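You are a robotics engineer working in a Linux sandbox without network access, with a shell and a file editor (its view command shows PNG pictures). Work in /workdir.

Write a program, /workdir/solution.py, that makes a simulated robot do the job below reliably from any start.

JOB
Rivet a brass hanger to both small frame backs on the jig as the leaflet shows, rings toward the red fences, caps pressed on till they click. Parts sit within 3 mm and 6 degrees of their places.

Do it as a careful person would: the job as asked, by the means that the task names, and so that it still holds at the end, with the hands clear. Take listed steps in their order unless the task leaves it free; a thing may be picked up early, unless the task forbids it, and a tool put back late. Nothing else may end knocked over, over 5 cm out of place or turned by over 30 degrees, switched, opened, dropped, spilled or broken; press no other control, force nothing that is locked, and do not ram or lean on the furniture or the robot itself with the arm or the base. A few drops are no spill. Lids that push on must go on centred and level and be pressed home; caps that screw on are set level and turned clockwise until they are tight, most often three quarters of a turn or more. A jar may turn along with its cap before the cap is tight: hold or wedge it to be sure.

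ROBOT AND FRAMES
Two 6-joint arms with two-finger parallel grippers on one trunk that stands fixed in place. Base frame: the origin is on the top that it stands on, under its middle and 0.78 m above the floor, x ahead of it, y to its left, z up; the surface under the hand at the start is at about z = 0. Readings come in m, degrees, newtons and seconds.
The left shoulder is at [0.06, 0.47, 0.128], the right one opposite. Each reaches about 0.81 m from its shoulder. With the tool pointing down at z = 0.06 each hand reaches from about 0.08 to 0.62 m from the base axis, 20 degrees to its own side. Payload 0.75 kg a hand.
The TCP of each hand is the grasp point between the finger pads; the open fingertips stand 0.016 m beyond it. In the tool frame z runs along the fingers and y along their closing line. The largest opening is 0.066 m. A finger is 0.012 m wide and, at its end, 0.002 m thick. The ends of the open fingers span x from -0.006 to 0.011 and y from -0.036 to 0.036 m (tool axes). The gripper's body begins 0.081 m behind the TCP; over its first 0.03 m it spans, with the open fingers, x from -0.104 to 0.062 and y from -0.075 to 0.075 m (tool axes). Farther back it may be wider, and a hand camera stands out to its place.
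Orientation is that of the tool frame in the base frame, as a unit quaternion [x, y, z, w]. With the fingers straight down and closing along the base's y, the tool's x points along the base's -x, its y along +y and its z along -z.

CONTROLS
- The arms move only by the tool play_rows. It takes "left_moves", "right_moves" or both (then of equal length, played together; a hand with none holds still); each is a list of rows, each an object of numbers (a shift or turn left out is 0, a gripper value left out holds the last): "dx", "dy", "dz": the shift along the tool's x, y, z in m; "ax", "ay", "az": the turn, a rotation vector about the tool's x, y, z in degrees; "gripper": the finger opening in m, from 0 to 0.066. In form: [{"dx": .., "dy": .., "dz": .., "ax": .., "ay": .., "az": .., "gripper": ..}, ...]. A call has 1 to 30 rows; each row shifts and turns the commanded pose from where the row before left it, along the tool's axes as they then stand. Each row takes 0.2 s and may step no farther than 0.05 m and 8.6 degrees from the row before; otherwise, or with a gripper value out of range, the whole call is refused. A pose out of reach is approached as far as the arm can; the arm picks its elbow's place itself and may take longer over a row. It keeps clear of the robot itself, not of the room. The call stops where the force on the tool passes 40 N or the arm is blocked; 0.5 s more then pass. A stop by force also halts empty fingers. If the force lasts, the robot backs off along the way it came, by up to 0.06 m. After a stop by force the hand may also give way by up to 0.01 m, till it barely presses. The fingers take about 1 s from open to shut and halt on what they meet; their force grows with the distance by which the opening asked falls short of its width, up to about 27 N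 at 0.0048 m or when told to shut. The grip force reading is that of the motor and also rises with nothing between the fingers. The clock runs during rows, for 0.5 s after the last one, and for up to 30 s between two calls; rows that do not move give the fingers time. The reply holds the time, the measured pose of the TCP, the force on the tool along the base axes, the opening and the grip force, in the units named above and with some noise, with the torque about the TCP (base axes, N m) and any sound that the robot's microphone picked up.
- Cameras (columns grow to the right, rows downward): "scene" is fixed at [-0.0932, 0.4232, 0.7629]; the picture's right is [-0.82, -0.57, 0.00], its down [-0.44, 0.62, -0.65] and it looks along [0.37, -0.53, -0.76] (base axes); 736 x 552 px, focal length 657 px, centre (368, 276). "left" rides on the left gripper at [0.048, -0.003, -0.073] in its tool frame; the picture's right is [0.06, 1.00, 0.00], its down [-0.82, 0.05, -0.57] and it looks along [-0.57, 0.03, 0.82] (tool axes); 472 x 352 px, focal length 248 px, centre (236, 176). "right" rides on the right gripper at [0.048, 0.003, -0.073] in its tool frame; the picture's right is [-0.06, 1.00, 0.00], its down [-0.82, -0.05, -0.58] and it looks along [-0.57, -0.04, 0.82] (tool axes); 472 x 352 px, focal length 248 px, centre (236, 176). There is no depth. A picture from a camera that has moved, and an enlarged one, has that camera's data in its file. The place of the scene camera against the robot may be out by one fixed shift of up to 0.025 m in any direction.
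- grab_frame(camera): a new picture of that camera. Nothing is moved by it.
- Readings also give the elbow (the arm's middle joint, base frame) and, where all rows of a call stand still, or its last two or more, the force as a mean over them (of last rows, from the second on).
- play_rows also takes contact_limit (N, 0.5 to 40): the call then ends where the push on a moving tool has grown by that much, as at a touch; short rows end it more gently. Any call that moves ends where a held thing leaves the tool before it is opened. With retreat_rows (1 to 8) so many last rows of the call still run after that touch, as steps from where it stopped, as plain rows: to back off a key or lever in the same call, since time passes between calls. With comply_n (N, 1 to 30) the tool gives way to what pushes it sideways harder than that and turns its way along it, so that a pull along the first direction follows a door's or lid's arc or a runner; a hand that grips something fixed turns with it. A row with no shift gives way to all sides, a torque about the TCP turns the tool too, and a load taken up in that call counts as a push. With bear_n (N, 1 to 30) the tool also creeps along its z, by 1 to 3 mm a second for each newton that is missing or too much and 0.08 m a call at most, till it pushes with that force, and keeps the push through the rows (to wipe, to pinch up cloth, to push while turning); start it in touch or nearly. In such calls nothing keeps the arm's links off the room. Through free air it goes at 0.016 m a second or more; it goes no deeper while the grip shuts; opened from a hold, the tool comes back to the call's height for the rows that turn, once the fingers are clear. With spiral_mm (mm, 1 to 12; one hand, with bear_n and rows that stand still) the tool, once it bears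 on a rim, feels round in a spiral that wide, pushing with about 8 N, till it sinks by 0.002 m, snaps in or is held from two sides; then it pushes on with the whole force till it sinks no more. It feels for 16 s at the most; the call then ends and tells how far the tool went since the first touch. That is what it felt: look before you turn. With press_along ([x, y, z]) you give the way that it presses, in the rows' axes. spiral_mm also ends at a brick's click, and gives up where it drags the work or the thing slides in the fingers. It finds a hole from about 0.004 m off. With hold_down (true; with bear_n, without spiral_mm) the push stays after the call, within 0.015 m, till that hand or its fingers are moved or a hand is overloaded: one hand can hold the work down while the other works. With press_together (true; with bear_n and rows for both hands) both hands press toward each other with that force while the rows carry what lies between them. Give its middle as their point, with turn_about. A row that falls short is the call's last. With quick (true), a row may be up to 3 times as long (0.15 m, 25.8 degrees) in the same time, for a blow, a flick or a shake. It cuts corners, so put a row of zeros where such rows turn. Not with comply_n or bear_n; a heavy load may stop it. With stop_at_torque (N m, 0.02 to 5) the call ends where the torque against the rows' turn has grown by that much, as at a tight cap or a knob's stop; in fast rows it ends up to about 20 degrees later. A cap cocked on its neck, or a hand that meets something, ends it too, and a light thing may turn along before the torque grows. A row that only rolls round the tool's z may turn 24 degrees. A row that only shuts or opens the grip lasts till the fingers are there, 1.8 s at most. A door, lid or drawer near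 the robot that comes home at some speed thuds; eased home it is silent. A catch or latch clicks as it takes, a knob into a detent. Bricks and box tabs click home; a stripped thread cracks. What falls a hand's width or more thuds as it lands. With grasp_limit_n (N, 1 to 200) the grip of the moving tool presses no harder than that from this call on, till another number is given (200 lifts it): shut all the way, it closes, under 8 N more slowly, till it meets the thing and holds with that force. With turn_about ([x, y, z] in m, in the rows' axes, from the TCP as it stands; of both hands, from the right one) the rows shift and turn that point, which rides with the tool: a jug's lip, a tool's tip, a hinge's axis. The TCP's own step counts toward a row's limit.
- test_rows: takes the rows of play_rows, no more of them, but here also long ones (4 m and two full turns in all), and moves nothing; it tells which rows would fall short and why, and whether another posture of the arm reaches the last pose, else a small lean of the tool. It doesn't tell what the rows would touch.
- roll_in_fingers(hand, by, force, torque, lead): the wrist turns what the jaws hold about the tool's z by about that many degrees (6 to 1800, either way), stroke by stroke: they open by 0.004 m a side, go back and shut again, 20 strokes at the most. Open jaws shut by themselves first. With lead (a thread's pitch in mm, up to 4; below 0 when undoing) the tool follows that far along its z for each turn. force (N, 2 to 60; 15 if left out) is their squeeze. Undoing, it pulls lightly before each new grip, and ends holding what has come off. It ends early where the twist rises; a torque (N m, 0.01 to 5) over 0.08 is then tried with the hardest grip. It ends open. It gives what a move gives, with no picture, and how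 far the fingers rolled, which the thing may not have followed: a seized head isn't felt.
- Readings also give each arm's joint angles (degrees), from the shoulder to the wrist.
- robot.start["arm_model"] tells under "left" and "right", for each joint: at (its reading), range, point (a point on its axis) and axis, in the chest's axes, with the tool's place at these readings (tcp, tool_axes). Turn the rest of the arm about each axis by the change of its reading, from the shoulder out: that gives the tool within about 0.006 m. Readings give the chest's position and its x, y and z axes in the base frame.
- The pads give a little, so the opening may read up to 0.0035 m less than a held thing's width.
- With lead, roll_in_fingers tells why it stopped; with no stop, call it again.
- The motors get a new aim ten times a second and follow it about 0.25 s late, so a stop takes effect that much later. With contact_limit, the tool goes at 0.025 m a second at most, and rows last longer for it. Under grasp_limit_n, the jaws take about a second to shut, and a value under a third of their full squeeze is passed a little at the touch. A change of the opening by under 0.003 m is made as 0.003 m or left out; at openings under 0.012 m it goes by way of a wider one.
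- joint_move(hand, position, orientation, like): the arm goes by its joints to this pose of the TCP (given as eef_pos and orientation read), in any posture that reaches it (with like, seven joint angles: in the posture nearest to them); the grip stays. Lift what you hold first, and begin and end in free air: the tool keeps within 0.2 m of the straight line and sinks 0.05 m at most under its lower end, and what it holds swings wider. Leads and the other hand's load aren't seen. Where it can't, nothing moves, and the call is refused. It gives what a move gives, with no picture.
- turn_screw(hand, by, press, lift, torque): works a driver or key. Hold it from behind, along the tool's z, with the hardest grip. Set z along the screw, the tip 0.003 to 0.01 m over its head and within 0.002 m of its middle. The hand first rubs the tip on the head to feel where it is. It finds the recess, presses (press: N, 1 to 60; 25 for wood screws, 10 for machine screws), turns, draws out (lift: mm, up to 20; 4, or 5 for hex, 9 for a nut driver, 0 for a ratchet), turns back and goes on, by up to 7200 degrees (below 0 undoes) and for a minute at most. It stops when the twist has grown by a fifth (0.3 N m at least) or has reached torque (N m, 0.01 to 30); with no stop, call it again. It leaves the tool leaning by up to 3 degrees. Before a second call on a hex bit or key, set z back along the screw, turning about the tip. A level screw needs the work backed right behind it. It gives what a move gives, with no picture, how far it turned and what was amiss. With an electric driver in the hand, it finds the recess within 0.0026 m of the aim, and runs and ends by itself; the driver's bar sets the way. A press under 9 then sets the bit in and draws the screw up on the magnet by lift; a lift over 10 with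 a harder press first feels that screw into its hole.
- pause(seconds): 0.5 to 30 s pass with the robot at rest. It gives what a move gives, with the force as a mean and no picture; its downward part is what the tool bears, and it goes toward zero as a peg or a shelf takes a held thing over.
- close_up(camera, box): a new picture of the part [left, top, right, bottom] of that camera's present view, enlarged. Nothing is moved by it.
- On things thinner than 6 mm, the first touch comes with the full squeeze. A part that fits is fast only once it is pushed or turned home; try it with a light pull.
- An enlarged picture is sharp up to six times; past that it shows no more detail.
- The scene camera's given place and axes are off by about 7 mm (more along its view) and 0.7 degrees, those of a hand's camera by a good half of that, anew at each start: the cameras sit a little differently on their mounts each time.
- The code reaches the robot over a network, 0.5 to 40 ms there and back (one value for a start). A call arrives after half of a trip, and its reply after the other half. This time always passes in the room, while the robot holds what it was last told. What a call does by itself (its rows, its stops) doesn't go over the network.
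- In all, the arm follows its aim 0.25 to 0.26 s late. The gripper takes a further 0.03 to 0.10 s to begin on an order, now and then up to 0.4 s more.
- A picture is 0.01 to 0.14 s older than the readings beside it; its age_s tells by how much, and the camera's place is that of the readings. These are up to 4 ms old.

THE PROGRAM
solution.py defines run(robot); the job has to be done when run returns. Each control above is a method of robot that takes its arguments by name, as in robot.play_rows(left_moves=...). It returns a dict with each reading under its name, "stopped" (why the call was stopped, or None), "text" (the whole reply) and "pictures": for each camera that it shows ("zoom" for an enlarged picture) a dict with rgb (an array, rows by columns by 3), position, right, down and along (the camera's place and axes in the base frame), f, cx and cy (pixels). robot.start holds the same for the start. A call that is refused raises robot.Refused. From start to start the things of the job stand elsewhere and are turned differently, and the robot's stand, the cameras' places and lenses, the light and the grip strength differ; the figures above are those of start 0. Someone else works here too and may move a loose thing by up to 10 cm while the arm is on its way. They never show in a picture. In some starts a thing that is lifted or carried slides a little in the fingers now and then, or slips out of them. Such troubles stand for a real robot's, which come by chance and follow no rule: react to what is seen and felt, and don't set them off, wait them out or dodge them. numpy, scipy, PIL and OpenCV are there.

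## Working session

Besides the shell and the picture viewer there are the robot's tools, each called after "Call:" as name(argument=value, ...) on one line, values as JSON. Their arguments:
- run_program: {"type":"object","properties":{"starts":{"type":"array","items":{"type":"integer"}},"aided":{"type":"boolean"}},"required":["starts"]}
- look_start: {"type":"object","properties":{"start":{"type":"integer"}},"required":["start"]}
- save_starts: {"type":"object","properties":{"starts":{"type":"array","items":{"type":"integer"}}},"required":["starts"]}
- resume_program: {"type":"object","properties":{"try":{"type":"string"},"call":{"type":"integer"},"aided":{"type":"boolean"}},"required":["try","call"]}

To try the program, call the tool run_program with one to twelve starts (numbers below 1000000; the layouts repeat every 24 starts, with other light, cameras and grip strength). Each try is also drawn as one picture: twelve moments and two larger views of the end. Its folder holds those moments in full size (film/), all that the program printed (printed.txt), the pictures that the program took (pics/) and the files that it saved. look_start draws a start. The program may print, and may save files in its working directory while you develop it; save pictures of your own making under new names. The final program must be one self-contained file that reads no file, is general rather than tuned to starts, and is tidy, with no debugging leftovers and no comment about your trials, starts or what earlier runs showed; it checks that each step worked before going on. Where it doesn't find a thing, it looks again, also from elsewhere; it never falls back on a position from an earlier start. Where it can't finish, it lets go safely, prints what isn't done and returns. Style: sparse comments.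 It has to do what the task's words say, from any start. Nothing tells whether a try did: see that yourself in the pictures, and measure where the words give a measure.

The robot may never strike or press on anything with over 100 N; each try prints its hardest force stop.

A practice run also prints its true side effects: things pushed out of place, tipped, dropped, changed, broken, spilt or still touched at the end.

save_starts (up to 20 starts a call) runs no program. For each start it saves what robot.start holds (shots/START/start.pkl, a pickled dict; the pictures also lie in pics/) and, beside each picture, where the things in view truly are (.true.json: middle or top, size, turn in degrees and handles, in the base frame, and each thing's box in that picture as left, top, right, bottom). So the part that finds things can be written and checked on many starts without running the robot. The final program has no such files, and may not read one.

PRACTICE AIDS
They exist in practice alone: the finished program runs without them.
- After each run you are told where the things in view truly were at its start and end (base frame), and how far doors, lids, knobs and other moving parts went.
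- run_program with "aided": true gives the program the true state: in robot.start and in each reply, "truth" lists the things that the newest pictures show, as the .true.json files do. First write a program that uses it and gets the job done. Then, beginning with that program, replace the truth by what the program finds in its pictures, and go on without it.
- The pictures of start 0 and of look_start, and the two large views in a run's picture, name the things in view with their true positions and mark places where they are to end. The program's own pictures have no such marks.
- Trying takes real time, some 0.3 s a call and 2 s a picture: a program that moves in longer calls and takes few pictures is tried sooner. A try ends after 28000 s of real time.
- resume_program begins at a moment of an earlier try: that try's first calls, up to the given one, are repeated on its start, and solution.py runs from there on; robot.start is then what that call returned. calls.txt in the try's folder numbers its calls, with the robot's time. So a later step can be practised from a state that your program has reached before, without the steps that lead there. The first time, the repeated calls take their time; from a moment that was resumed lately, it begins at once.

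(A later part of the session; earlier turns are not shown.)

```bash
cd /workdir; cat dev/vis.py dev/shapes.py dev/plan.py
```

```text
def outline(view, M):
    """Pixels, picture normals and depths of edge points (rows of point and tangent)."""
    T = inv(view.T)
    C = apply(T, M[:, :3])
    uv = view.pixel(C)
    t = unit(view.pixel(C + 1e-4 * M[:, 3:6] @ T[:3, :3].T) - uv + 1e-12)
    return uv, t[:, ::-1] * (1, -1), C[:, 2]


def find_edges(view, M, reach):
    """The clearest colour step across each edge point, within reach pixels."""
    uv, n, depth = outline(view, M)
    s = np.arange(-reach - 1, reach + 1.01, 0.5)
    across = uv[:, None] + s[:, None] * n[:, None]
    along = n[:, None, ::-1] * (1, -1)
    profile = sum(sample(view.rgb, across + k * along) for k in (-1.2, 0, 1.2)) / 3
    change = profile[:, 2:] - profile[:, :-2]
    step = np.where(M[:, 6:].any(1)[:, None], (change * M[:, None, 6:]).sum(2), np.linalg.norm(change, axis=2))
    s = s[1:-1]
    i = np.argmax((step * np.exp(-0.5 * (s / reach) ** 2))[:, 1:-1], 1) + 1
    a, b, c = (step[np.arange(len(i)), i + k] for k in (-1, 0, 1))
    offset = s[i] + 0.5 * np.clip(0.5 * (a - c) / np.minimum(a - 2 * b + c, -1e-6), -1, 1)
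    seen = view.inside(uv, reach + 1) & (depth > 0.03) & (sample(view.clear(reach), uv) > 0.5)
    return uv + offset[:, None] * n, n, seen, seen & (b > 5) & (b >= np.maximum(a, c))


def fit_edges(views, model, spread, reaches):
    """Fit parameters so that model(x, view) lies on the edges seen; gives them, their information and the support."""
    x, spread = np.zeros(len(spread)), np.asarray(spread, float)
    for reach in reaches:
        found = [find_edges(v, model(x, v), reach) for v in views]
        scale = max(0.4, reach / 5)

        def misfit(y):
            return np.concatenate([((v.project(model(y, v)[ok, :3]) - uv[ok]) * n[ok]).sum(1)
                                   for v, (uv, n, _, ok) in zip(views, found)])

        for _ in range(3):
            r = misfit(x)
            J = np.column_stack([(misfit(x + 1e-3 * d) - r) / 1e-3 for d in np.diag(spread)])
            w = 1 / (1 + (r / scale) ** 2) / (2 * scale) ** 2
            H = J.T * w @ J + np.eye(len(x))
            x = x - spread * np.linalg.solve(H, J.T @ (w * r) + x / spread)
    good = np.sum(np.abs(misfit(x)) < 1)
    return x, H / np.outer(spread, spread), good / max(1, sum(f[2].sum() for f in found)), good


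def carried(T, M):
    return np.hstack([apply(T, M[:, :3]), M[:, 3:6] @ T[:3, :3].T, M[:, 6:]])


def redness(view):
    smooth = cv2.GaussianBlur(view.rgb, (0, 0), 1) + 10
    return np.clip(np.log(smooth[..., 0] / smooth[..., 1]), -0.15, 0.75)


def patch(x0, x1, y0, y1, z, step):
    x, y = np.meshgrid(*(np.linspace(a, b, 2 + int((b - a) / step)) for a, b in ((x0, x1), (y0, y1))))
    return np.column_stack([x.ravel(), y.ravel(), np.full(x.size, z)])


def jig_edges(eye):
    edges = []
    for y in (-ANVIL_Y, ANVIL_Y):
        left, right = y + ANVIL_HALF, y - ANVIL_HALF
        end = ANVIL_Z if eye[0] < 0.091 else 0.058
        edges += [segment((-0.06, right, ANVIL_Z), (0.08, right, ANVIL_Z), colour=STEEL),
                  segment((0.08, left, ANVIL_Z), (-0.06, left, ANVIL_Z), colour=STEEL),
                  segment((-0.06, left, ANVIL_Z), (-0.06, right, ANVIL_Z), 0.003, STEEL),
                  segment((0.091, right, end), (0.091, left, end), 0.003, STEEL),
                  segment((0.103, right, 0.058), (0.103, left, 0.058), 0.003, RED),
                  circle(vec(POCKET_X, y, ANVIL_Z), POCKET_R, colour=-STEEL)]
    return np.vstack(edges)


def jig_colours():
    parts = [(patch(-0.05, 0.08, -0.012, 0.012, 0.018, 0.02), 0.35), (patch(-0.1, -0.09, -0.11, 0.11, 0.018, 0.03), 0.35),
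             (patch(-0.13, -0.12, -0.12, 0.12, BOARD_Z, 0.03), -0.15)]
    for y in (-ANVIL_Y, ANVIL_Y):
        parts += [(patch(0.094, 0.1, y - 0.023, y + 0.023, 0.058, 0.006), 0.75),
                  (patch(-0.055, 0.08, y - 0.022, y + 0.022, ANVIL_Z, 0.02), -0.05)]
    red = np.concatenate([np.full(len(P), value) for P, value in parts])
    return np.vstack([P for P, _ in parts]), red


def best_pose(view, poses):
    """Of these poses of the jig in the camera's frame, the one whose colours agree best with the picture."""
    P, red = jig_colours()
    image, clear, scores = redness(view), view.clear(2), []
    for block in np.array_split(poses, 1 + len(poses) // 3000):
        uv = view.pixel(P @ block[:, :3, :3].transpose(0, 2, 1) + block[:, None, :3, 3])
        seen = view.inside(uv) * sample(clear, uv)
        scores.append((seen * (0.06 - np.minimum((sample(image, uv) - red) ** 2, 0.15))).sum(1))
    return poses[np.argmax(np.concatenate(scores))]


def find_jig(view):
    grid = np.stack(np.meshgrid(np.arange(0.15, 0.55, 0.008), np.arange(-0.3, 0.3, 0.008)), -1).reshape(-1, 2)
    poses = np.concatenate([np.tile(pose(turn(Z, a), (0, 0, 0)), (len(grid), 1, 1)) for a in range(-30, 31, 5)])
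    poses[:, :2, 3] = np.tile(grid, (len(poses) // len(grid), 1))
    return view.T @ best_pose(view, inv(view.T) @ poses)


def sight_jig(arm, rough, in_sight=None):
    """Locate the hand's camera against the jig and add that to the arm's calibration."""
    view = arm.look()
    if rough:
        tilts = np.radians(np.stack(np.meshgrid(*[np.arange(-10, 10.1, 1)] * 2, np.arange(-8, 8.1, 2)), -1).reshape(-1, 3))
        poses = np.tile(np.eye(4), (len(tilts), 1, 1))
        poses[:, :3, :3] = rot(tilts)
        view.T = inv(best_pose(view, poses @ inv(view.T)))
    start, edges = view.T, jig_edges(view.T[:3, 3])
    if in_sight:
        edges = edges[in_sight(start[:3, 3], edges[:, :3] + 0.0005 * Z)]
    model = lambda x, v: carried(start @ inv(nudge(x)) @ inv(start), edges)
    x, information, support, count = fit_edges([view], model, [0.02] * 3 + [0.1] * 3, (12, 10, 8, 6, 4, 3, 2, 2))
    if support < 0.6 or count < 80:
        return False
    miss = arm.calibrate(start @ nudge(x), information)
    log("sight", arm.side, round(support, 2), count, "miss", round(miss, 1), "move", gap(start, start @ nudge(x))[:3] * 1e3)
    return True


class Turned:
    """A part with a round outline. Its rims are radius and height in mm, and whether the rim is sharp."""

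    def __init__(self, name, rims, waist, lying, topples):
        self.name, self.lying, self.topples = name, lying, topples
        self.profile, self.sharp = np.array(rims)[:, :2] / 1000, [rim[2] for rim in rims]
        self.middle, self.radius, self.grain = vec(0, 0, self.profile[[0, -1], 1].mean()), 0.011, 1.7e-4
        self.waist = self.profile[waist:waist + 2]
        self.rims = [circle(vec(0, 0, z), r, 2 * int(4 + 3000 * r)) for r, z in self.profile]
        self.points = np.vstack(self.rims)[:, :3]

    def edges(self, T, eye):
        """The sharp rims in sight and the silhouette."""
        rows = [np.column_stack([rim, np.full(len(rim), sharp)]) for rim, sharp in zip(self.rims, self.sharp)]
        eye = apply(inv(T), eye)
        rho, toward = np.hypot(*eye[:2]), np.arctan2(eye[1], eye[0])
        for (r0, z0), (r1, z1) in zip(self.profile, self.profile[1:]):
            ratio = (r0 + (eye[2] - z0) * (r1 - r0) / (z1 - z0)) / rho if z1 - z0 > 0.0012 else 1
            for a in (toward + np.arccos(ratio), toward - np.arccos(ratio)) if abs(ratio) < 0.999 else ():
                out = vec(np.cos(a), np.sin(a), 0)
                side = segment(r0 * out + z0 * Z, r1 * out + z1 * Z, 0.001 * np.linalg.norm(eye) / rho)
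                rows.append(np.column_stack([side, np.ones(len(side))]))
        M = np.vstack(rows)
        steps = np.outer((1, -1), np.geomspace(3e-4, 0.016, 12))[..., None, None]
        ray = M[:, :3] + steps * unit(eye - M[:, :3])
        within = np.interp(ray[..., 2], *self.profile.T[::-1], -1, -1) - np.hypot(ray[..., 0], ray[..., 1])
        before, behind = within.max(1) > 3e-5
        return carried(T, M[~before & (~behind | (M[:, 9] > 0)), :9])

    def rests(self, step=10):
        """The poses in which it can lie at the origin."""
        tilts = [(self.lying, a) for a in range(0, 360, step)] + [(0, 0)] + [(180, 0)] * (self.lying == 90)
        return [self.resting(turn(Z, a) @ turn(Y, tilt)) for tilt, a in tilts]

    def resting(self, R):
        return pose(R, -R @ self.middle * (1, 1, 0) - (self.points @ R[2]).min() * Z)


class Ring:
    """A round edge, such as the rim of a pocket."""

    middle, radius, grain = np.zeros(3), 0.011, 1.7e-4

    def __init__(self, name, radius):
        self.name, self.rim = name, circle(np.zeros(3), radius, int(12 + 6000 * radius))

    def edges(self, T, eye):
        return carried(T, self.rim)


class Back:
    """A frame back: the origin is the middle of its underside, x points to the end with the hole."""

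    name, middle, radius, grain = "frame back", vec(0, 0, 0.003), 0.1, 5e-4
    half, hole = vec(0.09, 0.05, 0.0015), vec(POCKET_X, 0, 0.003)
    points = box_points(-half, half, 0.012) + 0.0015 * Z

    def edges(self, T, eye, sharp=False):
        """The outline; sharp leaves out the sides whose face shows, where the edge is seen double."""
        eye, corners = apply(inv(T), eye), [self.half * c for c in ((-1, -1, 0), (1, -1, 0), (1, 1, 0), (-1, 1, 0))]
        rows = []
        for a, b in zip(corners, corners[1:] + corners):
            top = 0.003 * Z * (np.cross(b - a, eye - a)[2] > 0)
            if top.any() or not sharp:
                rows.append(segment(a + top, b + top, 0.004, WOOD))
        return carried(T, np.vstack(rows))


class Hanger:
    """A hanger: the origin is under the middle of its hole, x points to the ring."""

    name, middle, radius, grain = "hanger", vec(0.017, 0, 0.002), 0.026, 2e-4
    points = box_points(vec(-0.009, -0.014, 0), vec(0.043, 0.014, 0.006), 0.007)

    def __init__(self):
        end = circle(0.0015 * Z, 0.009, 48)
        self.tab = np.vstack([circle(0.0015 * Z, 0.00363, 24), end[end[:, 0] < 0]]
                             + [segment((0, y, 0.0015), (0.017, y, 0.0015), 0.0012) for y in (-0.009, 0.009)])
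        ring = vec((23.4, -13.1, 3), (31.3, -13.1, 3), (40.1, -7.2, 3), (42, 0, 3)) / 1000
        ring = np.vstack([ring, ring[-2::-1] * (1, -1, 1)])
        self.rods = [(vec(0.021, -0.008, 0.003), vec(0.021, 0.008, 0.003), 0.003)]
        self.rods += [(a, b, 0.00115) for a, b in zip(ring, ring[1:])]

    def edges(self, T, eye):
        eye, rows = apply(inv(T), eye), [self.tab]
        for a, b, radius in self.rods:
            out = radius * unit(np.cross(b - a, eye - a))
            rows += [segment(a + side, b + side, 0.0022) for side in (out, -out)]
        return carried(T, np.vstack(rows))

    def rests(self, step=10):
        return [tip_at(turn(Z, a), np.zeros(3), self.middle * (1, 1, 0)) for a in range(0, 360, step // 2)]


RIVET = Turned("rivet", [(6.1, 0, 1), (7, 0.7, 0), (7, 1.7, 1), (3, 1.7, 1), (3, 12.8, 0), (1.9, 14.5, 1)], 3, 110, 40)
CAP = Turned("cap", [(3.35, 0, 1), (7.1, 0, 1), (7.1, 7.6, 0), (5.95, 9.4, 1), (3, 10, 0)], 1, 90, 35)
STUB = Turned("rivet's tip", [(3, -7.5, 0), (3, -1.7, 0), (1.9, 0, 1)], 0, 90, 0)
POCKET, HOLE, CROWN = Ring("pocket", POCKET_R), Ring("hole", 0.0038), Ring("rivet's end", 0.0019)
BACK, HANGER = Back(), Hanger()


def shrunk(view, k):
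    small = copy.copy(view)
    small.size = np.round(view.size * min(1, k))
    k = small.size[0] / view.size[0]
    small.f, small.c = view.f * k, (view.c + 0.5) * k - 0.5
    small.rgb = cv2.resize(view.rgb, tuple(small.size.astype(int)), interpolation=cv2.INTER_AREA)
    return small


def edge_field(view):
    """Sharp edges as vectors of their doubled angle; soft shading and shadows drop out."""
    image = cv2.GaussianBlur(view.rgb, (0, 0), 0.7)
    gx, gy = (cv2.Sobel(image, cv2.CV_32F, *d) / 8 for d in ((1, 0), (0, 1)))
    power = (gx * gx + gy * gy).sum(2) + 1e-6
    ridge = np.maximum(np.sqrt(power) - cv2.GaussianBlur(np.sqrt(power), (0, 0), 2.5), 0) ** 2
    weight = ridge / (ridge + 1 + 2 * np.percentile(power, 25)) * view.clear(1) / power
    return np.dstack([(gx * gx - gy * gy).sum(2), (2 * gx * gy).sum(2)]) * weight[..., None]


def field_of(view, grain, blur):
    """The view with its edge field in place of colours, at no finer than grain pixels a radian."""
    field = shrunk(view, grain / view.f)
    field.rgb = cv2.GaussianBlur(edge_field(field), (0, 0), blur)
    return field


def weights(normals):
    """Edge directions as doubled angles: plain, and times either part of themselves, which shows a one-sided match."""
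    d = np.column_stack([normals[:, 0] ** 2 - normals[:, 1] ** 2, 2 * normals.prod(1)]).astype(np.float32)
    return np.stack([d, d * d[:, :1], d * d[:, 1:]])


def agreement(field, shape, T, wary):
    uv, n, _ = outline(field, shape.edges(T, field.T[:3, 3]))
    seen = field.inside(uv) * sample(field.clear(1), uv)
    total, *lopsided = (sample(field.rgb, uv) * weights(n)).sum(2) @ seen / max(seen.sum(), 0.4 * len(seen))
    return total - wary * np.hypot(*lopsided)


def match(view, shape, guesses, span, wary):
    """Each guessed pose shifted level, by up to span, to where it follows the edges best; best first."""
    coarse = 2.6 * shape.grain
    grain = np.median([apply(inv(view.T), T[:3, 3])[2] for T in guesses]) / coarse
    field = field_of(view, 2 * grain, 0.5)
    field.rgb = cv2.GaussianBlur(field.rgb, (0, 0), 0.6 * field.f / grain)
    field = shrunk(field, grain / field.f)
    n, found = int(span / coarse * min(1, field.f / grain)) + 1, []
    padded = np.pad(field.rgb, ((2 * n + 1,) * 2,) * 2 + ((0, 0),))
    windows = np.lib.stride_tricks.sliding_window_view(padded, (2 * n + 1,) * 2, (0, 1))
    for T in guesses:
        uv, normal, _ = outline(field, shape.edges(T, view.T[:3, 3]))
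        u, v = np.clip(np.round(uv).astype(int) + n + 1, 0, np.array(windows.shape[1::-1]) - 1).T
        total, *lopsided = np.tensordot(weights(normal), windows[v, u], 2) / len(u)
        score = total - wary * np.hypot(*lopsided)
        C = apply(T, shape.middle)
        shift = np.array(np.unravel_index(score.argmax(), score.shape))[::-1] - n
        found.append((score.max(), shifted(T, field.on_level(field.project(C) + shift, C[2]) - C)))
    return sorted(found, key=lambda f: -f[0])


def refine(view, shape, T, spread, reaches):
    """Fit a part's pose to a picture; spread is how far it may shift and turn about its middle."""
    C = apply(T, shape.middle)
    change = lambda x: pose(np.eye(3), C) @ nudge(x) @ pose(np.eye(3), -C)
    for stage in (reaches[:-2], reaches[-2:]):
        edges = shape.edges(T, view.T[:3, 3])
        T = change(fit_edges([view], lambda x, v: carried(change(x), edges), spread, stage)[0]) @ T
    return T


def recognise(view, shape, guesses, span, spread, wary=0):
    """How well the best pose near the guesses fits (0 to 1), and that pose; wary discounts mere straight lines."""
    rough = match(view, shape, guesses, span, wary)
    view = shrunk(view, apply(inv(view.T), rough[0][1][:3, 3])[2] / shape.grain / view.f)
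    field = field_of(view, view.f, 0.7)
    fits = [refine(view, shape, T, spread, (4, 3, 2, 2)) for _, T in rough[:8]]
    return max(((agreement(field, shape, T, wary), T) for T in fits), key=lambda f: f[0])


def finger_points(width):
    back = np.r_[0:0.06:0.003, 0.06:0.09:0.008]
    half, thick = np.minimum(0.005 + 0.36 * back, 0.027), np.minimum(0.002 + 0.43 * back, 0.026)
    return np.vstack([np.column_stack([TIP[0] + a * half, side * (width / 2 + b * thick), TIP[2] - back])
                      for side in (-1, 1) for a in (-1, -0.5, 0, 0.5, 1) for b in (0, 1)])


HAND_POINTS = np.vstack([box_points(*map(np.array, corners), 0.015) for corners in (
    ((-0.023, -0.075, -0.106), (0.023, 0.075, -0.08)), ((-0.036, -0.03, -0.19), (0.036, 0.03, -0.1)),
    ((0.04, -0.01, -0.092), (0.062, 0.01, -0.066)), ((-0.105, -0.022, -0.158), (-0.05, 0.022, -0.11)))])


def block(lo, hi):
    lo, hi = np.array(lo), np.array(hi)
    return pose(np.eye(3), (lo + hi) / 2), (hi - lo) / 2


def slab(T):
    return T @ spot(0, 0, -0.001), BACK.half + 0.0025 * Z


def distance(P, solid):
    d = np.abs(apply(inv(solid[0]), P)) - solid[1]
    return np.linalg.norm(np.maximum(d, 0), axis=-1) + np.minimum(d.max(-1), 0)


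class Room:
    """What the arms have to keep clear of."""

    def __init__(self, arms):
        self.arms, self.loose, self.trail, self.misses, self.clicks = arms, {}, None, [], {}
        for arm in arms:
            arm.pair = arms
        self.fixed = [block((-0.14, -0.34, -0.05), (0.14, 0.34, BOARD_Z)), block((-0.115, -0.13, 0), (0.115, 0.13, 0.019)),
                      (pose(turn(Y, 25), (0.245, -0.1, 0.12)), vec(0.03, 0.215, 0.155))]
        for s in (-1, 1):
            y, h = s * ANVIL_Y, ANVIL_HALF
            self.fixed += [block((-0.06, y - h, 0), (0.091, y + h, ANVIL_Z)), block((0.091, y - h, 0), (0.103, y + h, 0.058)),
                           block((-0.055, s * STAND_Y - 0.025, 0), (0.055, s * STAND_Y + 0.025, ANVIL_Z)),
                           block((-0.027, s * POST_Y - 0.005, 0), (0.017, s * POST_Y + 0.005, POST_Z))]
        self.fixed.append((pose(turn(Z, -75), (-0.075, 0.4, 0.039)), vec(0.031, 0.016, 0.039)))
        self.stacks = [block((0.03, y - 0.015, 0), (0.085, y + 0.015, 0.063)) for y in (-ANVIL_Y, ANVIL_Y)]
        for s in (-1, 1):
            self.loose["back", s] = slab(spot(0, s * STAND_Y, ANVIL_Z))
            self.loose["hanger", s] = block((-0.027, s * POST_Y - 0.015, 0.02), (0.026, s * POST_Y + 0.015, 0.03))
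        self.clutter = [block((-0.11, 0.37, 0), (0.4, 0.7, 0.08)), block((0.11, -0.7, 0), (0.4, -0.39, 0.08))]

    def solids(self):
        return self.fixed + list(self.loose.values())

    def level(self, P):
        """The height of whatever lies at these places."""
        z = np.zeros(np.shape(P)[:-1])
        for T, half in self.solids():
            over = np.all(np.abs(apply(inv(T), P * vec(1, 1, 0) + T[2, 3] * Z)[..., :2]) < half[:2], -1)
            z = np.where(over, np.maximum(z, T[2, 3] + half[2]), z)
        return z

    def in_sight(self, eye, P):
        seen = np.ones(len(P), bool)
        for T, half in self.solids():
            a, b = apply(inv(T), P), apply(inv(T), eye)
            t = (np.stack([-half, half])[:, None] - a) / (b - a + 1e-12)
            seen &= np.maximum(t.min(0).max(1), 0) > np.minimum(t.max(0).min(1), 1)
        return seen

    def limbs(self, arm, q):
        joints = apply(arm.base, arm.kin.chain(q + arm.offsets)[1])
        t = np.linspace(0, 1, 10)[:, None]
        return np.vstack([a + t * (b - a) for a, b in ((joints[1], joints[2]), (joints[2], joints[4]))])

    def body_room(self, T):
        body = apply(T, HAND_POINTS)
        return min([body[:, 2].min()] + [distance(body, s).min() for s in self.solids() + self.clutter])

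    def hand_room(self, T, width, load=None, floor=True):
        """The hand's distance from things; without floor, from none that lie below the fingertips."""
        P = apply(T, finger_points(width) if load is None else np.vstack([finger_points(width), load]))
        low = -1 if floor else P[:, 2].min() + 0.001
        return min([self.body_room(T)] + [P[:, 2].min()] * floor
                   + [distance(P, s).min() for s in self.solids() + self.stacks * floor if s[0][2, 3] + s[1][2] > low])

    def body_points(self, arm, q):
        """Points that stand for a whole arm, and their radii."""
        limbs = self.limbs(arm, q)
        hand = apply(arm.tool(q), np.vstack([HAND_POINTS[::3], finger_points(arm.width)[::17]]))
        return np.vstack([limbs, hand]), np.r_[np.full(len(limbs), 0.04), np.full(len(hand), 0.005)]

    def arm_room(self, arm, q):
        P, radii = self.body_points(arm, q)
        limbs, hand = P[radii > 0.01], P[radii < 0.01]
        trunk = np.linalg.norm(P[:, :2] - arm.base[:2, 3], axis=1) - radii - np.where(P[:, 2] < 0.08, 0.06, 0.03)
        foot = np.linalg.norm(hand[:, :2] - limbs[0, :2], axis=1) - np.interp(hand[:, 2], (0.1, 0.17, 0.22), (0.105, 0.08, 0))
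        own = np.linalg.norm(hand[:, None] - limbs[:10], axis=2) - 0.035
        return min([gaps.min() for gaps in (trunk, foot, own)]
                   + [distance(limbs, s).min() - 0.04 for s in self.fixed + self.clutter])

    def other(self, arm):
        return self.arms[self.arms[0] is arm]

    def room(self, arm, q):
        (A, a), (B, b) = self.body_points(arm, q), self.body_points(self.other(arm), self.other(arm).q)
        apart = np.linalg.norm(A[:, None] - B, axis=2) - a[:, None] - b
        load = apply(arm.held[1], arm.held[0].points[::2]) if arm.held else None
        return min(self.hand_room(arm.tool(q), arm.width, load), self.arm_room(arm, q), apart.min())

    def route(self, arm, T, *onward):
        """Straight up, across by the joints, straight down; as low as leaves room, and open to the poses onward."""
        goal = arm.posture(T)
        if goal is None:
            return None
        now, ways = arm.tool(), []
        onward = [arm.solve(P, goal) for P in onward]
        if any(q is None for q in onward):
            return None
        for height in (0, 0.07, 0.1, 0.13, 0.16, 0.2, 0.24):
            up, down = (arm.rise(q, height - P[2, 3]) for q, P in ((arm.q, now), (goal, T)))
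            n = 2 + int(np.abs(down[-1] - up[-1]).max() / 0.07)
            across = [up[-1] + t * (down[-1] - up[-1]) for t in (1 - np.cos(np.linspace(0, np.pi, n + 1))) / 2]
            room = min(self.room(arm, q) for q in across)
            path = up[1:] + across[1:] + down[-2::-1]
            if room > 0.018 and arm.can(path, onward):
                return path
            if 0.004 < room <= 0.018:
                ways.append((room, path))
        return next((path for _, path in sorted(ways, key=lambda w: -w[0]) if arm.can(path, onward)), None)

    def reach(self, arm, T, *onward, grip=None):
        """Go to a pose if there is a way."""
        for _ in range(3):
            path = self.route(arm, T, *onward)
            if path is None:
                break
            arm.follow(path, grip)
            if np.linalg.norm(gap(arm.tool(), T)[:3]) < 0.012:
                return True
        return False

    def travel(self, arm, T, grip=None):
        if not self.reach(arm, T, grip=grip):
            raise Trouble(f"no clear way for the {arm.side} hand")

    def visit(self, arm, T):
        """Go to a pose to look from, if there is ample room."""
        q = arm.posture(T)
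        if q is None or min(self.hand_room(T, OPEN), self.arm_room(arm, q)) < 0.022:
            return False
        self.park(self.other(arm))
        return self.reach(arm, T, grip=OPEN)

    def park(self, arm):
        T = arm.base @ pose(facing(0), (0.26, arm.sign * 0.41, 0.22))
        if np.linalg.norm(gap(arm.tool(), T)[:3]) > 0.025:
            self.travel(arm, T)
```

```bash
cd /workdir; cat dev/setup.py dev/small.py dev/search.py
```

```text
def aimed(arm, R, target, reach):
    """The tool pose with axes R whose camera has the target in its free upper part, reach away."""
    sight = arm.mount[:3, :3] @ unit(vec(0, -0.38, 1))
    return pose(R, target - R @ (arm.mount[:3, 3] + reach * sight))


def locate(robot, room):
    left, right = room.arms
    for arm, x, y in ((right, 0.27, -0.1), (left, 0.27, 0.08), (right, 0.35, -0.15), (right, 0.2, -0.1)):
        for each in room.arms:
            each.base = each.stand = np.eye(4)
            T = pose(facing(0), (x, y, 0.25) if each is arm else (0.26, each.sign * 0.41, 0.25))
            each.move(T, grip=0.066)
        arm.base = arm.stand = inv(find_jig(arm.look()))
        if sight_jig(arm, True):
            return arm
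    raise Trouble("the jig is not to be seen")


def calibrate(room, arm):
    s = arm.sign
    for yaw, lean, roll, y, reach in ((-90, 12, -90, 0.02, 0.27), (-90, 5, -20, 0.02, 0.24), (-60, 0, -110, 0.03, 0.2),
                                      (0, 0, 0, 0.064, 0.17), (-10, 35, 0, 0.02, 0.22), (-25, 70, -90, 0.03, 0.26),
                                      (-140, 25, -140, 0.02, 0.22), (-90, 35, 0, 0.0, 0.22)):
        R = facing(s * yaw, lean, s * roll)
        for T in (aimed(arm, R, vec(0.02, s * (y + more), ANVIL_Z), reach) for more in (0, 0.03, 0.06)):
            if room.visit(arm, T):
                sight_jig(arm, len(arm.sightings) < 3)
                break
        else:
            log("skip", yaw, lean, roll)
    if len(arm.sightings) < 4:
        raise Trouble(f"the {arm.side} camera does not find the jig")
    log(arm.side, "offsets", np.degrees(arm.errors[:6]), "mount", arm.errors[6:9] * 1e3, np.degrees(arm.errors[9:12]),
        "base", inv(arm.base)[:3, 3] * 1e3, np.degrees(rotvec(arm.base[:3, :3])), "band", np.degrees(arm.band))


def prepare(robot):
    room = Room([Arm(robot, "left"), Arm(robot, "right")])
    first = locate(robot, room)
    second = room.other(first)
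    second.base = first.base
    calibrate(room, first)
    room.park(first)
    second.base = second.stand = first.base
    calibrate(room, second)
    room.park(second)
    return room


LEVEL = (0.002, 0.002, 0.0001, 1e-5, 1e-5, 1e-5)
FLAT = (0.003, 0.003, 0.0001, 0.002, 0.002, 0.1)
FREE = (0.003, 0.003, 0.003, 0.1, 0.1, 0.1)


def tilt(T):
    return np.degrees(np.arccos(np.clip(T[2, 2], -1, 1)))


def lies(T):
    return abs(T[2, 2]) < 0.7


def heading(v):
    return np.degrees(np.arctan2(v[1], v[0]))


def watch(arm, shape, T, span, spread=FLAT):
    view = arm.zoom(apply(T, shape.middle), 1.1 * shape.radius + span)
    score, T = recognise(view, shape, [T], span, spread)
    keep_view("watch", view, (shape.name, T, score))
    return score, T


def look_at(room, P, reach, arms=None, yaws=(-40, -90, 0, 90, -140, 45)):
    """Bring the nearest camera that can get there to a fresh view of a place; gives its arm."""
    for arm in sorted(arms or room.arms, key=lambda arm: np.linalg.norm(arm.tool()[:3, 3] - P)):
        for lean, yaw in itertools.product((0, 20, 40), yaws):
            T = aimed(arm, facing(arm.sign * yaw, lean), P, reach)
            fresh = np.linalg.norm(gap(arm.tool(), T)[3:]) > 0.1
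            if fresh and room.in_sight((T @ arm.mount)[:3, 3], P[None] + 0.002 * Z)[0] and room.visit(arm, T):
                return arm
    raise Trouble("there is no place to look from")


def strain(room, arm, T, width, margin):
    """How awkward a pose is for precise work, 0 at best; None where it will not do."""
    free = room.hand_room(T, width, floor=False)
    q = arm.posture(T) if free > margin else None
    if q is None or q[2] < 0.6 or arm.solve(shifted(T, 0.035 * Z), q) is None or room.arm_room(arm, q) < 0.005:
        return None
    intrusion = -min(distance(apply(T, finger_points(width)), s).min() for s in room.clutter)
    return (max(0, 1 - free / 0.008) ** 2 * 3 + max(0, 1 - q[2]) * 2 + max(0, q[2] - 2.5) * 5 + max(0, 0.6 - q[4]) * 2
            + 0.05 * abs(q[5]) + 15 * max(0, intrusion))


def endwise(T, R):
    return abs(T[:3, 2] @ R[:, 1]) > 0.7


def slant(T, R):
    return np.degrees(np.arccos(np.clip(-R[:, 2] @ T[:3, 2], -1, 1)))


def waist_of(shape, T, R):
    """The two rims between which fingers with axes R hold a part; a rivet is taken by its head from that side."""
    return shape.profile[1:3] if shape is RIVET and slant(T, R) > 132 else shape.waist


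def girth(shape, T, R):
    return 0.018 if shape is HANGER else shape.profile[-1, 1] if endwise(T, R) else 2 * waist_of(shape, T, R)[0, 0]


def pinch(shape, T, R):
    """The tool pose with axes R whose fingertips best cover the waist of a part at T, and how well (0 to 1)."""
    if shape is HANGER:
        return tip_at(R, apply(T, (0.011, 0, -0.0025 * (abs(T[2, 3] - POST_Z) < 0.003)))), 1
    (radius, s0), (_, s1) = waist_of(shape, T, R)
    P = apply(T, shape.points)
    waist = apply(T, np.outer(np.linspace(s0, s1, 12), Z))
    wider = P[np.hypot(*shape.points[:, :2].T) > radius + 0.001][:0 if endwise(T, R) else None]
    lowest = P[:, 2].min() + (0.0025 if not lies(T) else 0 if len(wider) else 0.0015) + 0.005 * abs(R[2, 0])
    ahead, heights = np.meshgrid(np.arange(-0.008, 0.0081, 0.0005), lowest + np.arange(0, 0.006, 0.0005))
    tips = waist.mean(0) * (1, 1, 0) + np.outer(ahead, np.cross(R[:, 1], Z)) + np.outer(heights, Z)

    def depth(points):
        x, _, z = np.moveaxis((points - tips[:, None]) @ R, -1, 0)
        return np.minimum(-z, 0.005 - 0.36 * z - np.abs(x))

    cover = np.sqrt(np.clip(depth(waist) / 0.006, 0, 1)).mean(1)
    if len(wider):
        cover *= depth(wider).max(1) < -0.0022
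    return tip_at(R, tips[cover.argmax()]), cover.max()


def grasps(room, arm, shape, T):
    """Ways to take a part, with their cost; one that is not upright is taken so that the wrist can right it."""
    if shape is HANGER:
        ways = itertools.product([heading(T[:3, 0])], range(-20, 21, 10))
    elif lies(T):
        ways = itertools.product(heading(T[:3, 2]) + vec(0, 180, -15, 15, 165, 195, 90, -90), range(-45, 46, 5))
    else:
        ways = itertools.product(range(0, 360, 15), (-45, -35, -25, -12, 0, 12, 25, 35, 45))
    for R in itertools.starmap(facing, ways):
        G, cover = pinch(shape, T, R)
        eye = (shifted(G, 0.01 * Z) @ arm.mount)[:3, 3]
        if cover > 0.15 and room.in_sight(eye, apply(T, shape.middle)[None])[0]:
            cost = strain(room, arm, G, girth(shape, T, R) + SPARE, 0.0015)
            if cost is not None:
                yield cost + slant(T, R) / 30 + max(0, 0.5 - cover) * 4 + 8 * abs(R[:, 1] @ T[:3, 2]), arm, R


def in_hand(arm, shape, H):
    """The pose of the held part in the tool's frame, as it is seen now."""
    if arm.width < 0.003:
        raise Trouble(f"the {shape.name} has left the hand")
    view = arm.zoom(apply(arm.tool() @ H, shape.middle), 1.1 * shape.radius + 0.004)
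    score, T = recognise(view, shape, [arm.tool() @ H], 0.004, LEVEL)
    keep_view("watch", view, (shape.name, T, score))
    log("in hand", round(score, 2), arm.width, gap(H, inv(arm.tool()) @ T)[:3] * 1e3, diagnose(arm, view, shape, T))
    arm.held = shape, inv(arm.tool()) @ T if score > 0.25 else H
    return arm.held[1]


def pick(room, shape, T, side):
    """Take a small part, rather with the hand of this side; gives the arm and the part's pose in the tool's frame."""
    options = [o for arm in room.arms for o in grasps(room, arm, shape, T)]
    options.sort(key=lambda o: o[0] + (o[1].sign != side) * (1 if side > 0 else 8))
    for _, arm, R in options[:30]:
        G, width = pinch(shape, T, R)[0], girth(shape, T, R)
        room.park(room.other(arm))
        if room.reach(arm, shifted(G, 0.022 * Z), G, grip=width + SPARE):
            break
    else:
        raise Trouble(f"the {shape.name} is out of reach")
    score, seen = watch(arm, shape, T, 0.006)
    log("pick", arm.side, shape.name, round(tilt(T)), round(heading(-R[:, 0])), round(180 - tilt(pose(R, Z))), endwise(T, R), "seen", round(score, 2), gap(T, seen)[:3] * 1e3)
    if score < 0.2:
        raise Trouble(f"the {shape.name} is no longer where it was")
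    if lies(T) or shape is HANGER:
        R = turn(Z, np.degrees(gap(T, seen)[5])) @ R
    G = pinch(shape, seen, R)[0]
    at = arm.poise(G, TIP, 0.004, 8e-4)
    on_floor = abs(apply(G, TIP)[2] - room.level(apply(G, TIP))) < 0.001 + 0.005 * abs(R[2, 0])
    arm.follow([at(0.002), at(-0.0012 * on_floor)], free=False)
    log("at", gap(G, arm.tool())[:3] * 1e3)
    if abs(arm.grip(0, 15) + 0.001 - width) > 0.002:
        log("width", arm.width)
        release(arm)
        room.misses.append(apply(seen, shape.middle))
        raise Trouble(f"the fingers missed the {shape.name}")
    H = inv(arm.tool()) @ seen
    across = H[:3, 1 if shape is HANGER else 2]
    wanted = np.sign(across[1]) * Y if shape is HANGER or endwise(T, R) else unit(across * (1, 0, 1))
    waist = 0.011 * X if shape is HANGER else waist_of(shape, T, R)[:, 1].mean() * Z
    H = tip_at(rot(np.cross(across, wanted)) @ H[:3, :3], apply(H, waist) * (1, 0, 1), waist)
    H = in_hand(arm, shape, H)
    arm.move(shifted(arm.tool(), 0.025 * Z), 0.01)
    return arm, in_hand(arm, shape, H)


def release(arm):
    arm.grip(min(OPEN, arm.width + SPARE))
    arm.held = None
    arm.move(shifted(arm.tool(), 0.022 * Z), 0.008)


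def upright_hold(room, arm, shape, H, P):
    """The tool axes that stand a held part upright at P with the least strain."""
    level = rot(np.cross(H[:3, 2], Z) * np.radians(tilt(H)) / max(1e-9, np.hypot(*H[:2, 2])))
    holds = [H[:3, :3].T] if shape is HANGER else [turn(Z, yaw) @ level for yaw in range(0, 360, 15)]
    options = [(strain(room, arm, tip_at(R, P, H[:3, 3]), arm.width + SPARE, 0.0003), R) for R in holds if R[2, 2] < -0.6]
    return min((o for o in options if o[0] is not None), key=lambda o: o[0], default=(None, None))[1]


def set_aright(room, arm, shape, H, spots):
    """Put a held part down as nearly upright as the wrist allows, or else lying so that the next grip can right it."""
    options, width = [], arm.width + SPARE
    for P, yaw, lean in itertools.product(spots, range(0, 360, 15), range(-60, 61, 10)):
        R = facing(yaw, lean)
        T = pose(R, np.zeros(3)) @ H
        stands = tilt(T) < shape.topples
        if not stands and abs(tilt(T) - shape.lying) > 25:
            continue
        low = min(apply(T, shape.points)[:, 2].min(), (finger_points(width) @ R[2]).min())
        G = pose(R, P + (0.0008 - low) * Z - apply(T, shape.middle) * (1, 1, 0))
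        rest = shifted(shape.resting(np.eye(3) if stands else turn(Z, heading(T[:3, 2])) @ turn(Y, shape.lying)), P)
        cost = strain(room, arm, G, width, 0.0003)
        if cost is not None and not stands:
            again = [strain(room, arm, pinch(shape, rest, facing(heading(T[:3, 2]) + a, b))[0], width, 0.0003)
                     for a, b in ((0, -40), (180, 40))]
            cost += 8 + min([5] + [more for more in again if more is not None])
        if cost is not None:
            options.append((cost + abs(tilt(T) - tilt(rest)) / 15, G, rest))
    for _, G, rest in sorted(options, key=lambda o: o[0])[:12]:
        if room.reach(arm, shifted(G, 0.015 * Z), G):
            break
    else:
        raise Trouble(f"no way to turn the {shape.name} over")
    at = arm.poise(G, TIP, 0.003, 0.001)
    arm.follow([at(0.001), at(0)], free=False)
    log("aright", round(tilt(arm.tool() @ H)), rest[:3, 3], gap(G, arm.tool())[:3] * 1e3)
    release(arm)
    return rest


def set_on(room, arm, shape, H, R, mark, T, depth):
    """Find a mark near T, lower a held part along its axis to some depth below it, and let go."""
    aside = unit(R[:, 0] * (1, 1, 0)) * (0.017 if shape is HANGER else 0.013)
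    room.travel(arm, tip_at(R, T[:3, 3] + 0.018 * Z - aside, H[:3, 3]))
    score, seen = watch(arm, mark, T, 0.004, LEVEL)
    log("target", round(score, 2), gap(T, seen)[:3] * 1e3)
    if score < 0.25:
        raise Trouble(f"the {mark.name} is not to be seen")
    P = room.trail = seen[:3, 3]
    for _ in range(4):
        H = in_hand(arm, shape, H)
        origin = H[:3, 3]
        arm.move(tip_at(R, P + 0.009 * Z, origin), 0.01)
        at = arm.poise(tip_at(R, P, origin), origin, 0.002, 5e-4)
        arm.follow([at(-h) for h in np.linspace(0, depth, 4)], free=False)
        off = apply(arm.tool(), origin) - P
        slid = np.linalg.norm(in_hand(arm, shape, H)[:3, 3] - origin)
        log("down", off * 1e3, round(slid * 1e3, 1), arm.force)
        if np.hypot(*off[:2]) < 0.0015 and (mark is POCKET or off[2] + 1.5 * slid < -0.5 * depth):
            return release(arm)
        if mark is STUB:
            score, resting = watch(arm, shape, pose(R @ H[:3, :3], P), 0.005, LEVEL)
            H = inv(arm.tool()) @ resting if score > 0.25 else H
        arm.move(shifted(arm.tool(), 0.01 * Z), 0.005)
    raise Trouble(f"the {shape.name} does not go on")


def floors(room, view, C):
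    """Where the line of sight through C meets something that a part could lie on."""
    P = np.array([view.on_level(view.project(C), z + 0.006) - 0.006 * Z for z in FLOORS])
    around = room.level(P[:, None] + 0.004 * vec(X, Y, -X, -Y))
    return P[np.any(np.abs(around - np.maximum(P[:, 2:], 0)) < 0.002, 1)]


def identify(room, arm, shape, C, span):
    """How a part near C lies and how sure that is; not at all where another kind of part fits better."""
    view = arm.zoom(C, 1.1 * shape.radius + span)
    places = floors(room, view, C)
    if not len(places):
        return 0, None
    kinds = [shape] + [kind for kind in (RIVET, CAP) if kind is not shape and shape is not HANGER]
    fits = [max((recognise(view, kind, [shifted(rest, P) for rest in kind.rests()], span, FLAT, 1) for P in places),
                key=lambda f: f[0]) for kind in kinds]
    keep_view("watch", view, (shape.name, fits[0][1], fits[0][0]))
    log("identify", shape.name, np.round([f[0] for f in fits], 2), apply(fits[0][1], shape.middle) * 1e3, round(tilt(fits[0][1])), truth_near(arm.robot, C))
    return fits[0][0] * (fits[0][0] >= fits[-1][0]), fits[0][1]


def scan(room, view, shape):
    """The places at which a picture seems to show a part, the likeliest first."""
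    P = patch(-0.3, 0.3, -0.52, 0.52, 0, 0.04)
    P[:, 2] = room.level(P)
    near = view.inside(view.project(P), -25) & (P[:, 2] < 0.07) & (np.linalg.norm(P - view.T[:3, 3], axis=1) < 0.36)
    rests, places = shape.rests(20), []
    found = [f for place in P[near] for f in match(view, shape, [shifted(T, place) for T in rests], 0.023, 1)]
    for score, T in sorted(found, key=lambda f: -f[0]):
        C = apply(T, shape.middle)
        if all(np.linalg.norm(view.project(C) - view.project(D)) > 22 for _, D in places):
            places.append((score, C))
    keep_view("scan", view, (shape.name, places[:8]))
    return places


class Search:
    """Looks over the bench bit by bit, always where most of the likely places are still unseen."""

    def __init__(self, room, focus, spread):
        self.room, self.tried = room, set()
        P = patch(-0.26, 0.24, -0.48, 0.48, 0, 0.015)
        P[:, 2] = room.level(P) + 0.005
        self.cells = P[P[:, 2] < 0.07]
        self.weight = np.exp(-0.5 * (((self.cells[:, :2] - focus[:2]) / spread) ** 2).sum(1)) + 0.002

    def covered(self, arm, T, sight):
        u, v = (arm.lens.pixel(apply(inv(T @ arm.mount), self.cells)) / arm.lens.size).T
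        return sight & (np.abs(u - 0.5) < 0.47) & (v > 0.04) & (v < np.where(np.abs(u - 0.5) < 0.13, 0.46, 0.31))

    def advance(self):
        """Go to the next place to look from; gives the arm that is there."""
        options = []
        for eye in patch(-0.2, 0.16, -0.4, 0.4, 0.25, 0.06):
            sight = (np.linalg.norm((self.cells - eye)[:, :2], axis=1) < 0.2) & self.room.in_sight(eye, self.cells)
            for arm, yaw, lean in itertools.product(self.room.arms, range(0, 360, 45), (-10, 10)):
                key, T = (arm.side, *eye, yaw, lean), tip_at(facing(yaw, lean), eye, arm.mount[:3, 3])
                if key not in self.tried and arm.sign * eye[1] > -0.02:
                    options.append((self.weight @ self.covered(arm, T, sight), key, arm, T, sight))
        for _, key, arm, T, sight in sorted(options, key=lambda o: -o[0]):
            self.tried.add(key)
            if self.room.visit(arm, T):
                self.weight[self.covered(arm, arm.tool(), sight)] *= 0.08
                return arm
        raise Trouble("there is no place left to look from")

    def confirm(self, shape, C):
        """The pose of the part near C as seen from close by, or None."""
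        for reach in (0.13, 0.18):
            try:
                score, T = identify(self.room, look_at(self.room, C, reach), shape, C, 0.008)
            except Trouble:
                continue
            if score > 0.25:
                return T
        return None

    def find(self, shape, skip):
        """The pose of a part, other than one at the places to skip (middle and radius)."""
        for k in range(24):
            arm = self.advance()
            log("survey", arm.side, (arm.tool() @ arm.mount)[:3, 3] * 1e3, round(heading(-arm.tool()[:3, 0])))
            w, h = arm.lens.size * 0.53
            views = [arm.enlarge((x, 0, x + w, h)) for x in (0, arm.lens.size[0] - w)]
            places = sorted((p for view in views for p in scan(self.room, view, shape)), key=lambda p: -p[0])
            places = [C for _, C in places if all(np.hypot(*(C - P)[:2]) > r for P, r in skip)]
            fits = []
            for C in places[:7]:
                fits.append(identify(self.room, arm, shape, C, 0.005))
                if fits[-1][0] > 0.33:
                    break
            score, T = max(fits, key=lambda f: f[0], default=(0, None))
            if score > max(0.16, 0.22 - 0.02 * k):
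                C = apply(T, shape.middle)
                closer = self.confirm(shape, C)
                if closer is not None or score > 0.4:
                    return T if closer is None else closer
                skip = skip + [(C, 0.004)]
        raise Trouble(f"no {shape.name} is to be found")
```

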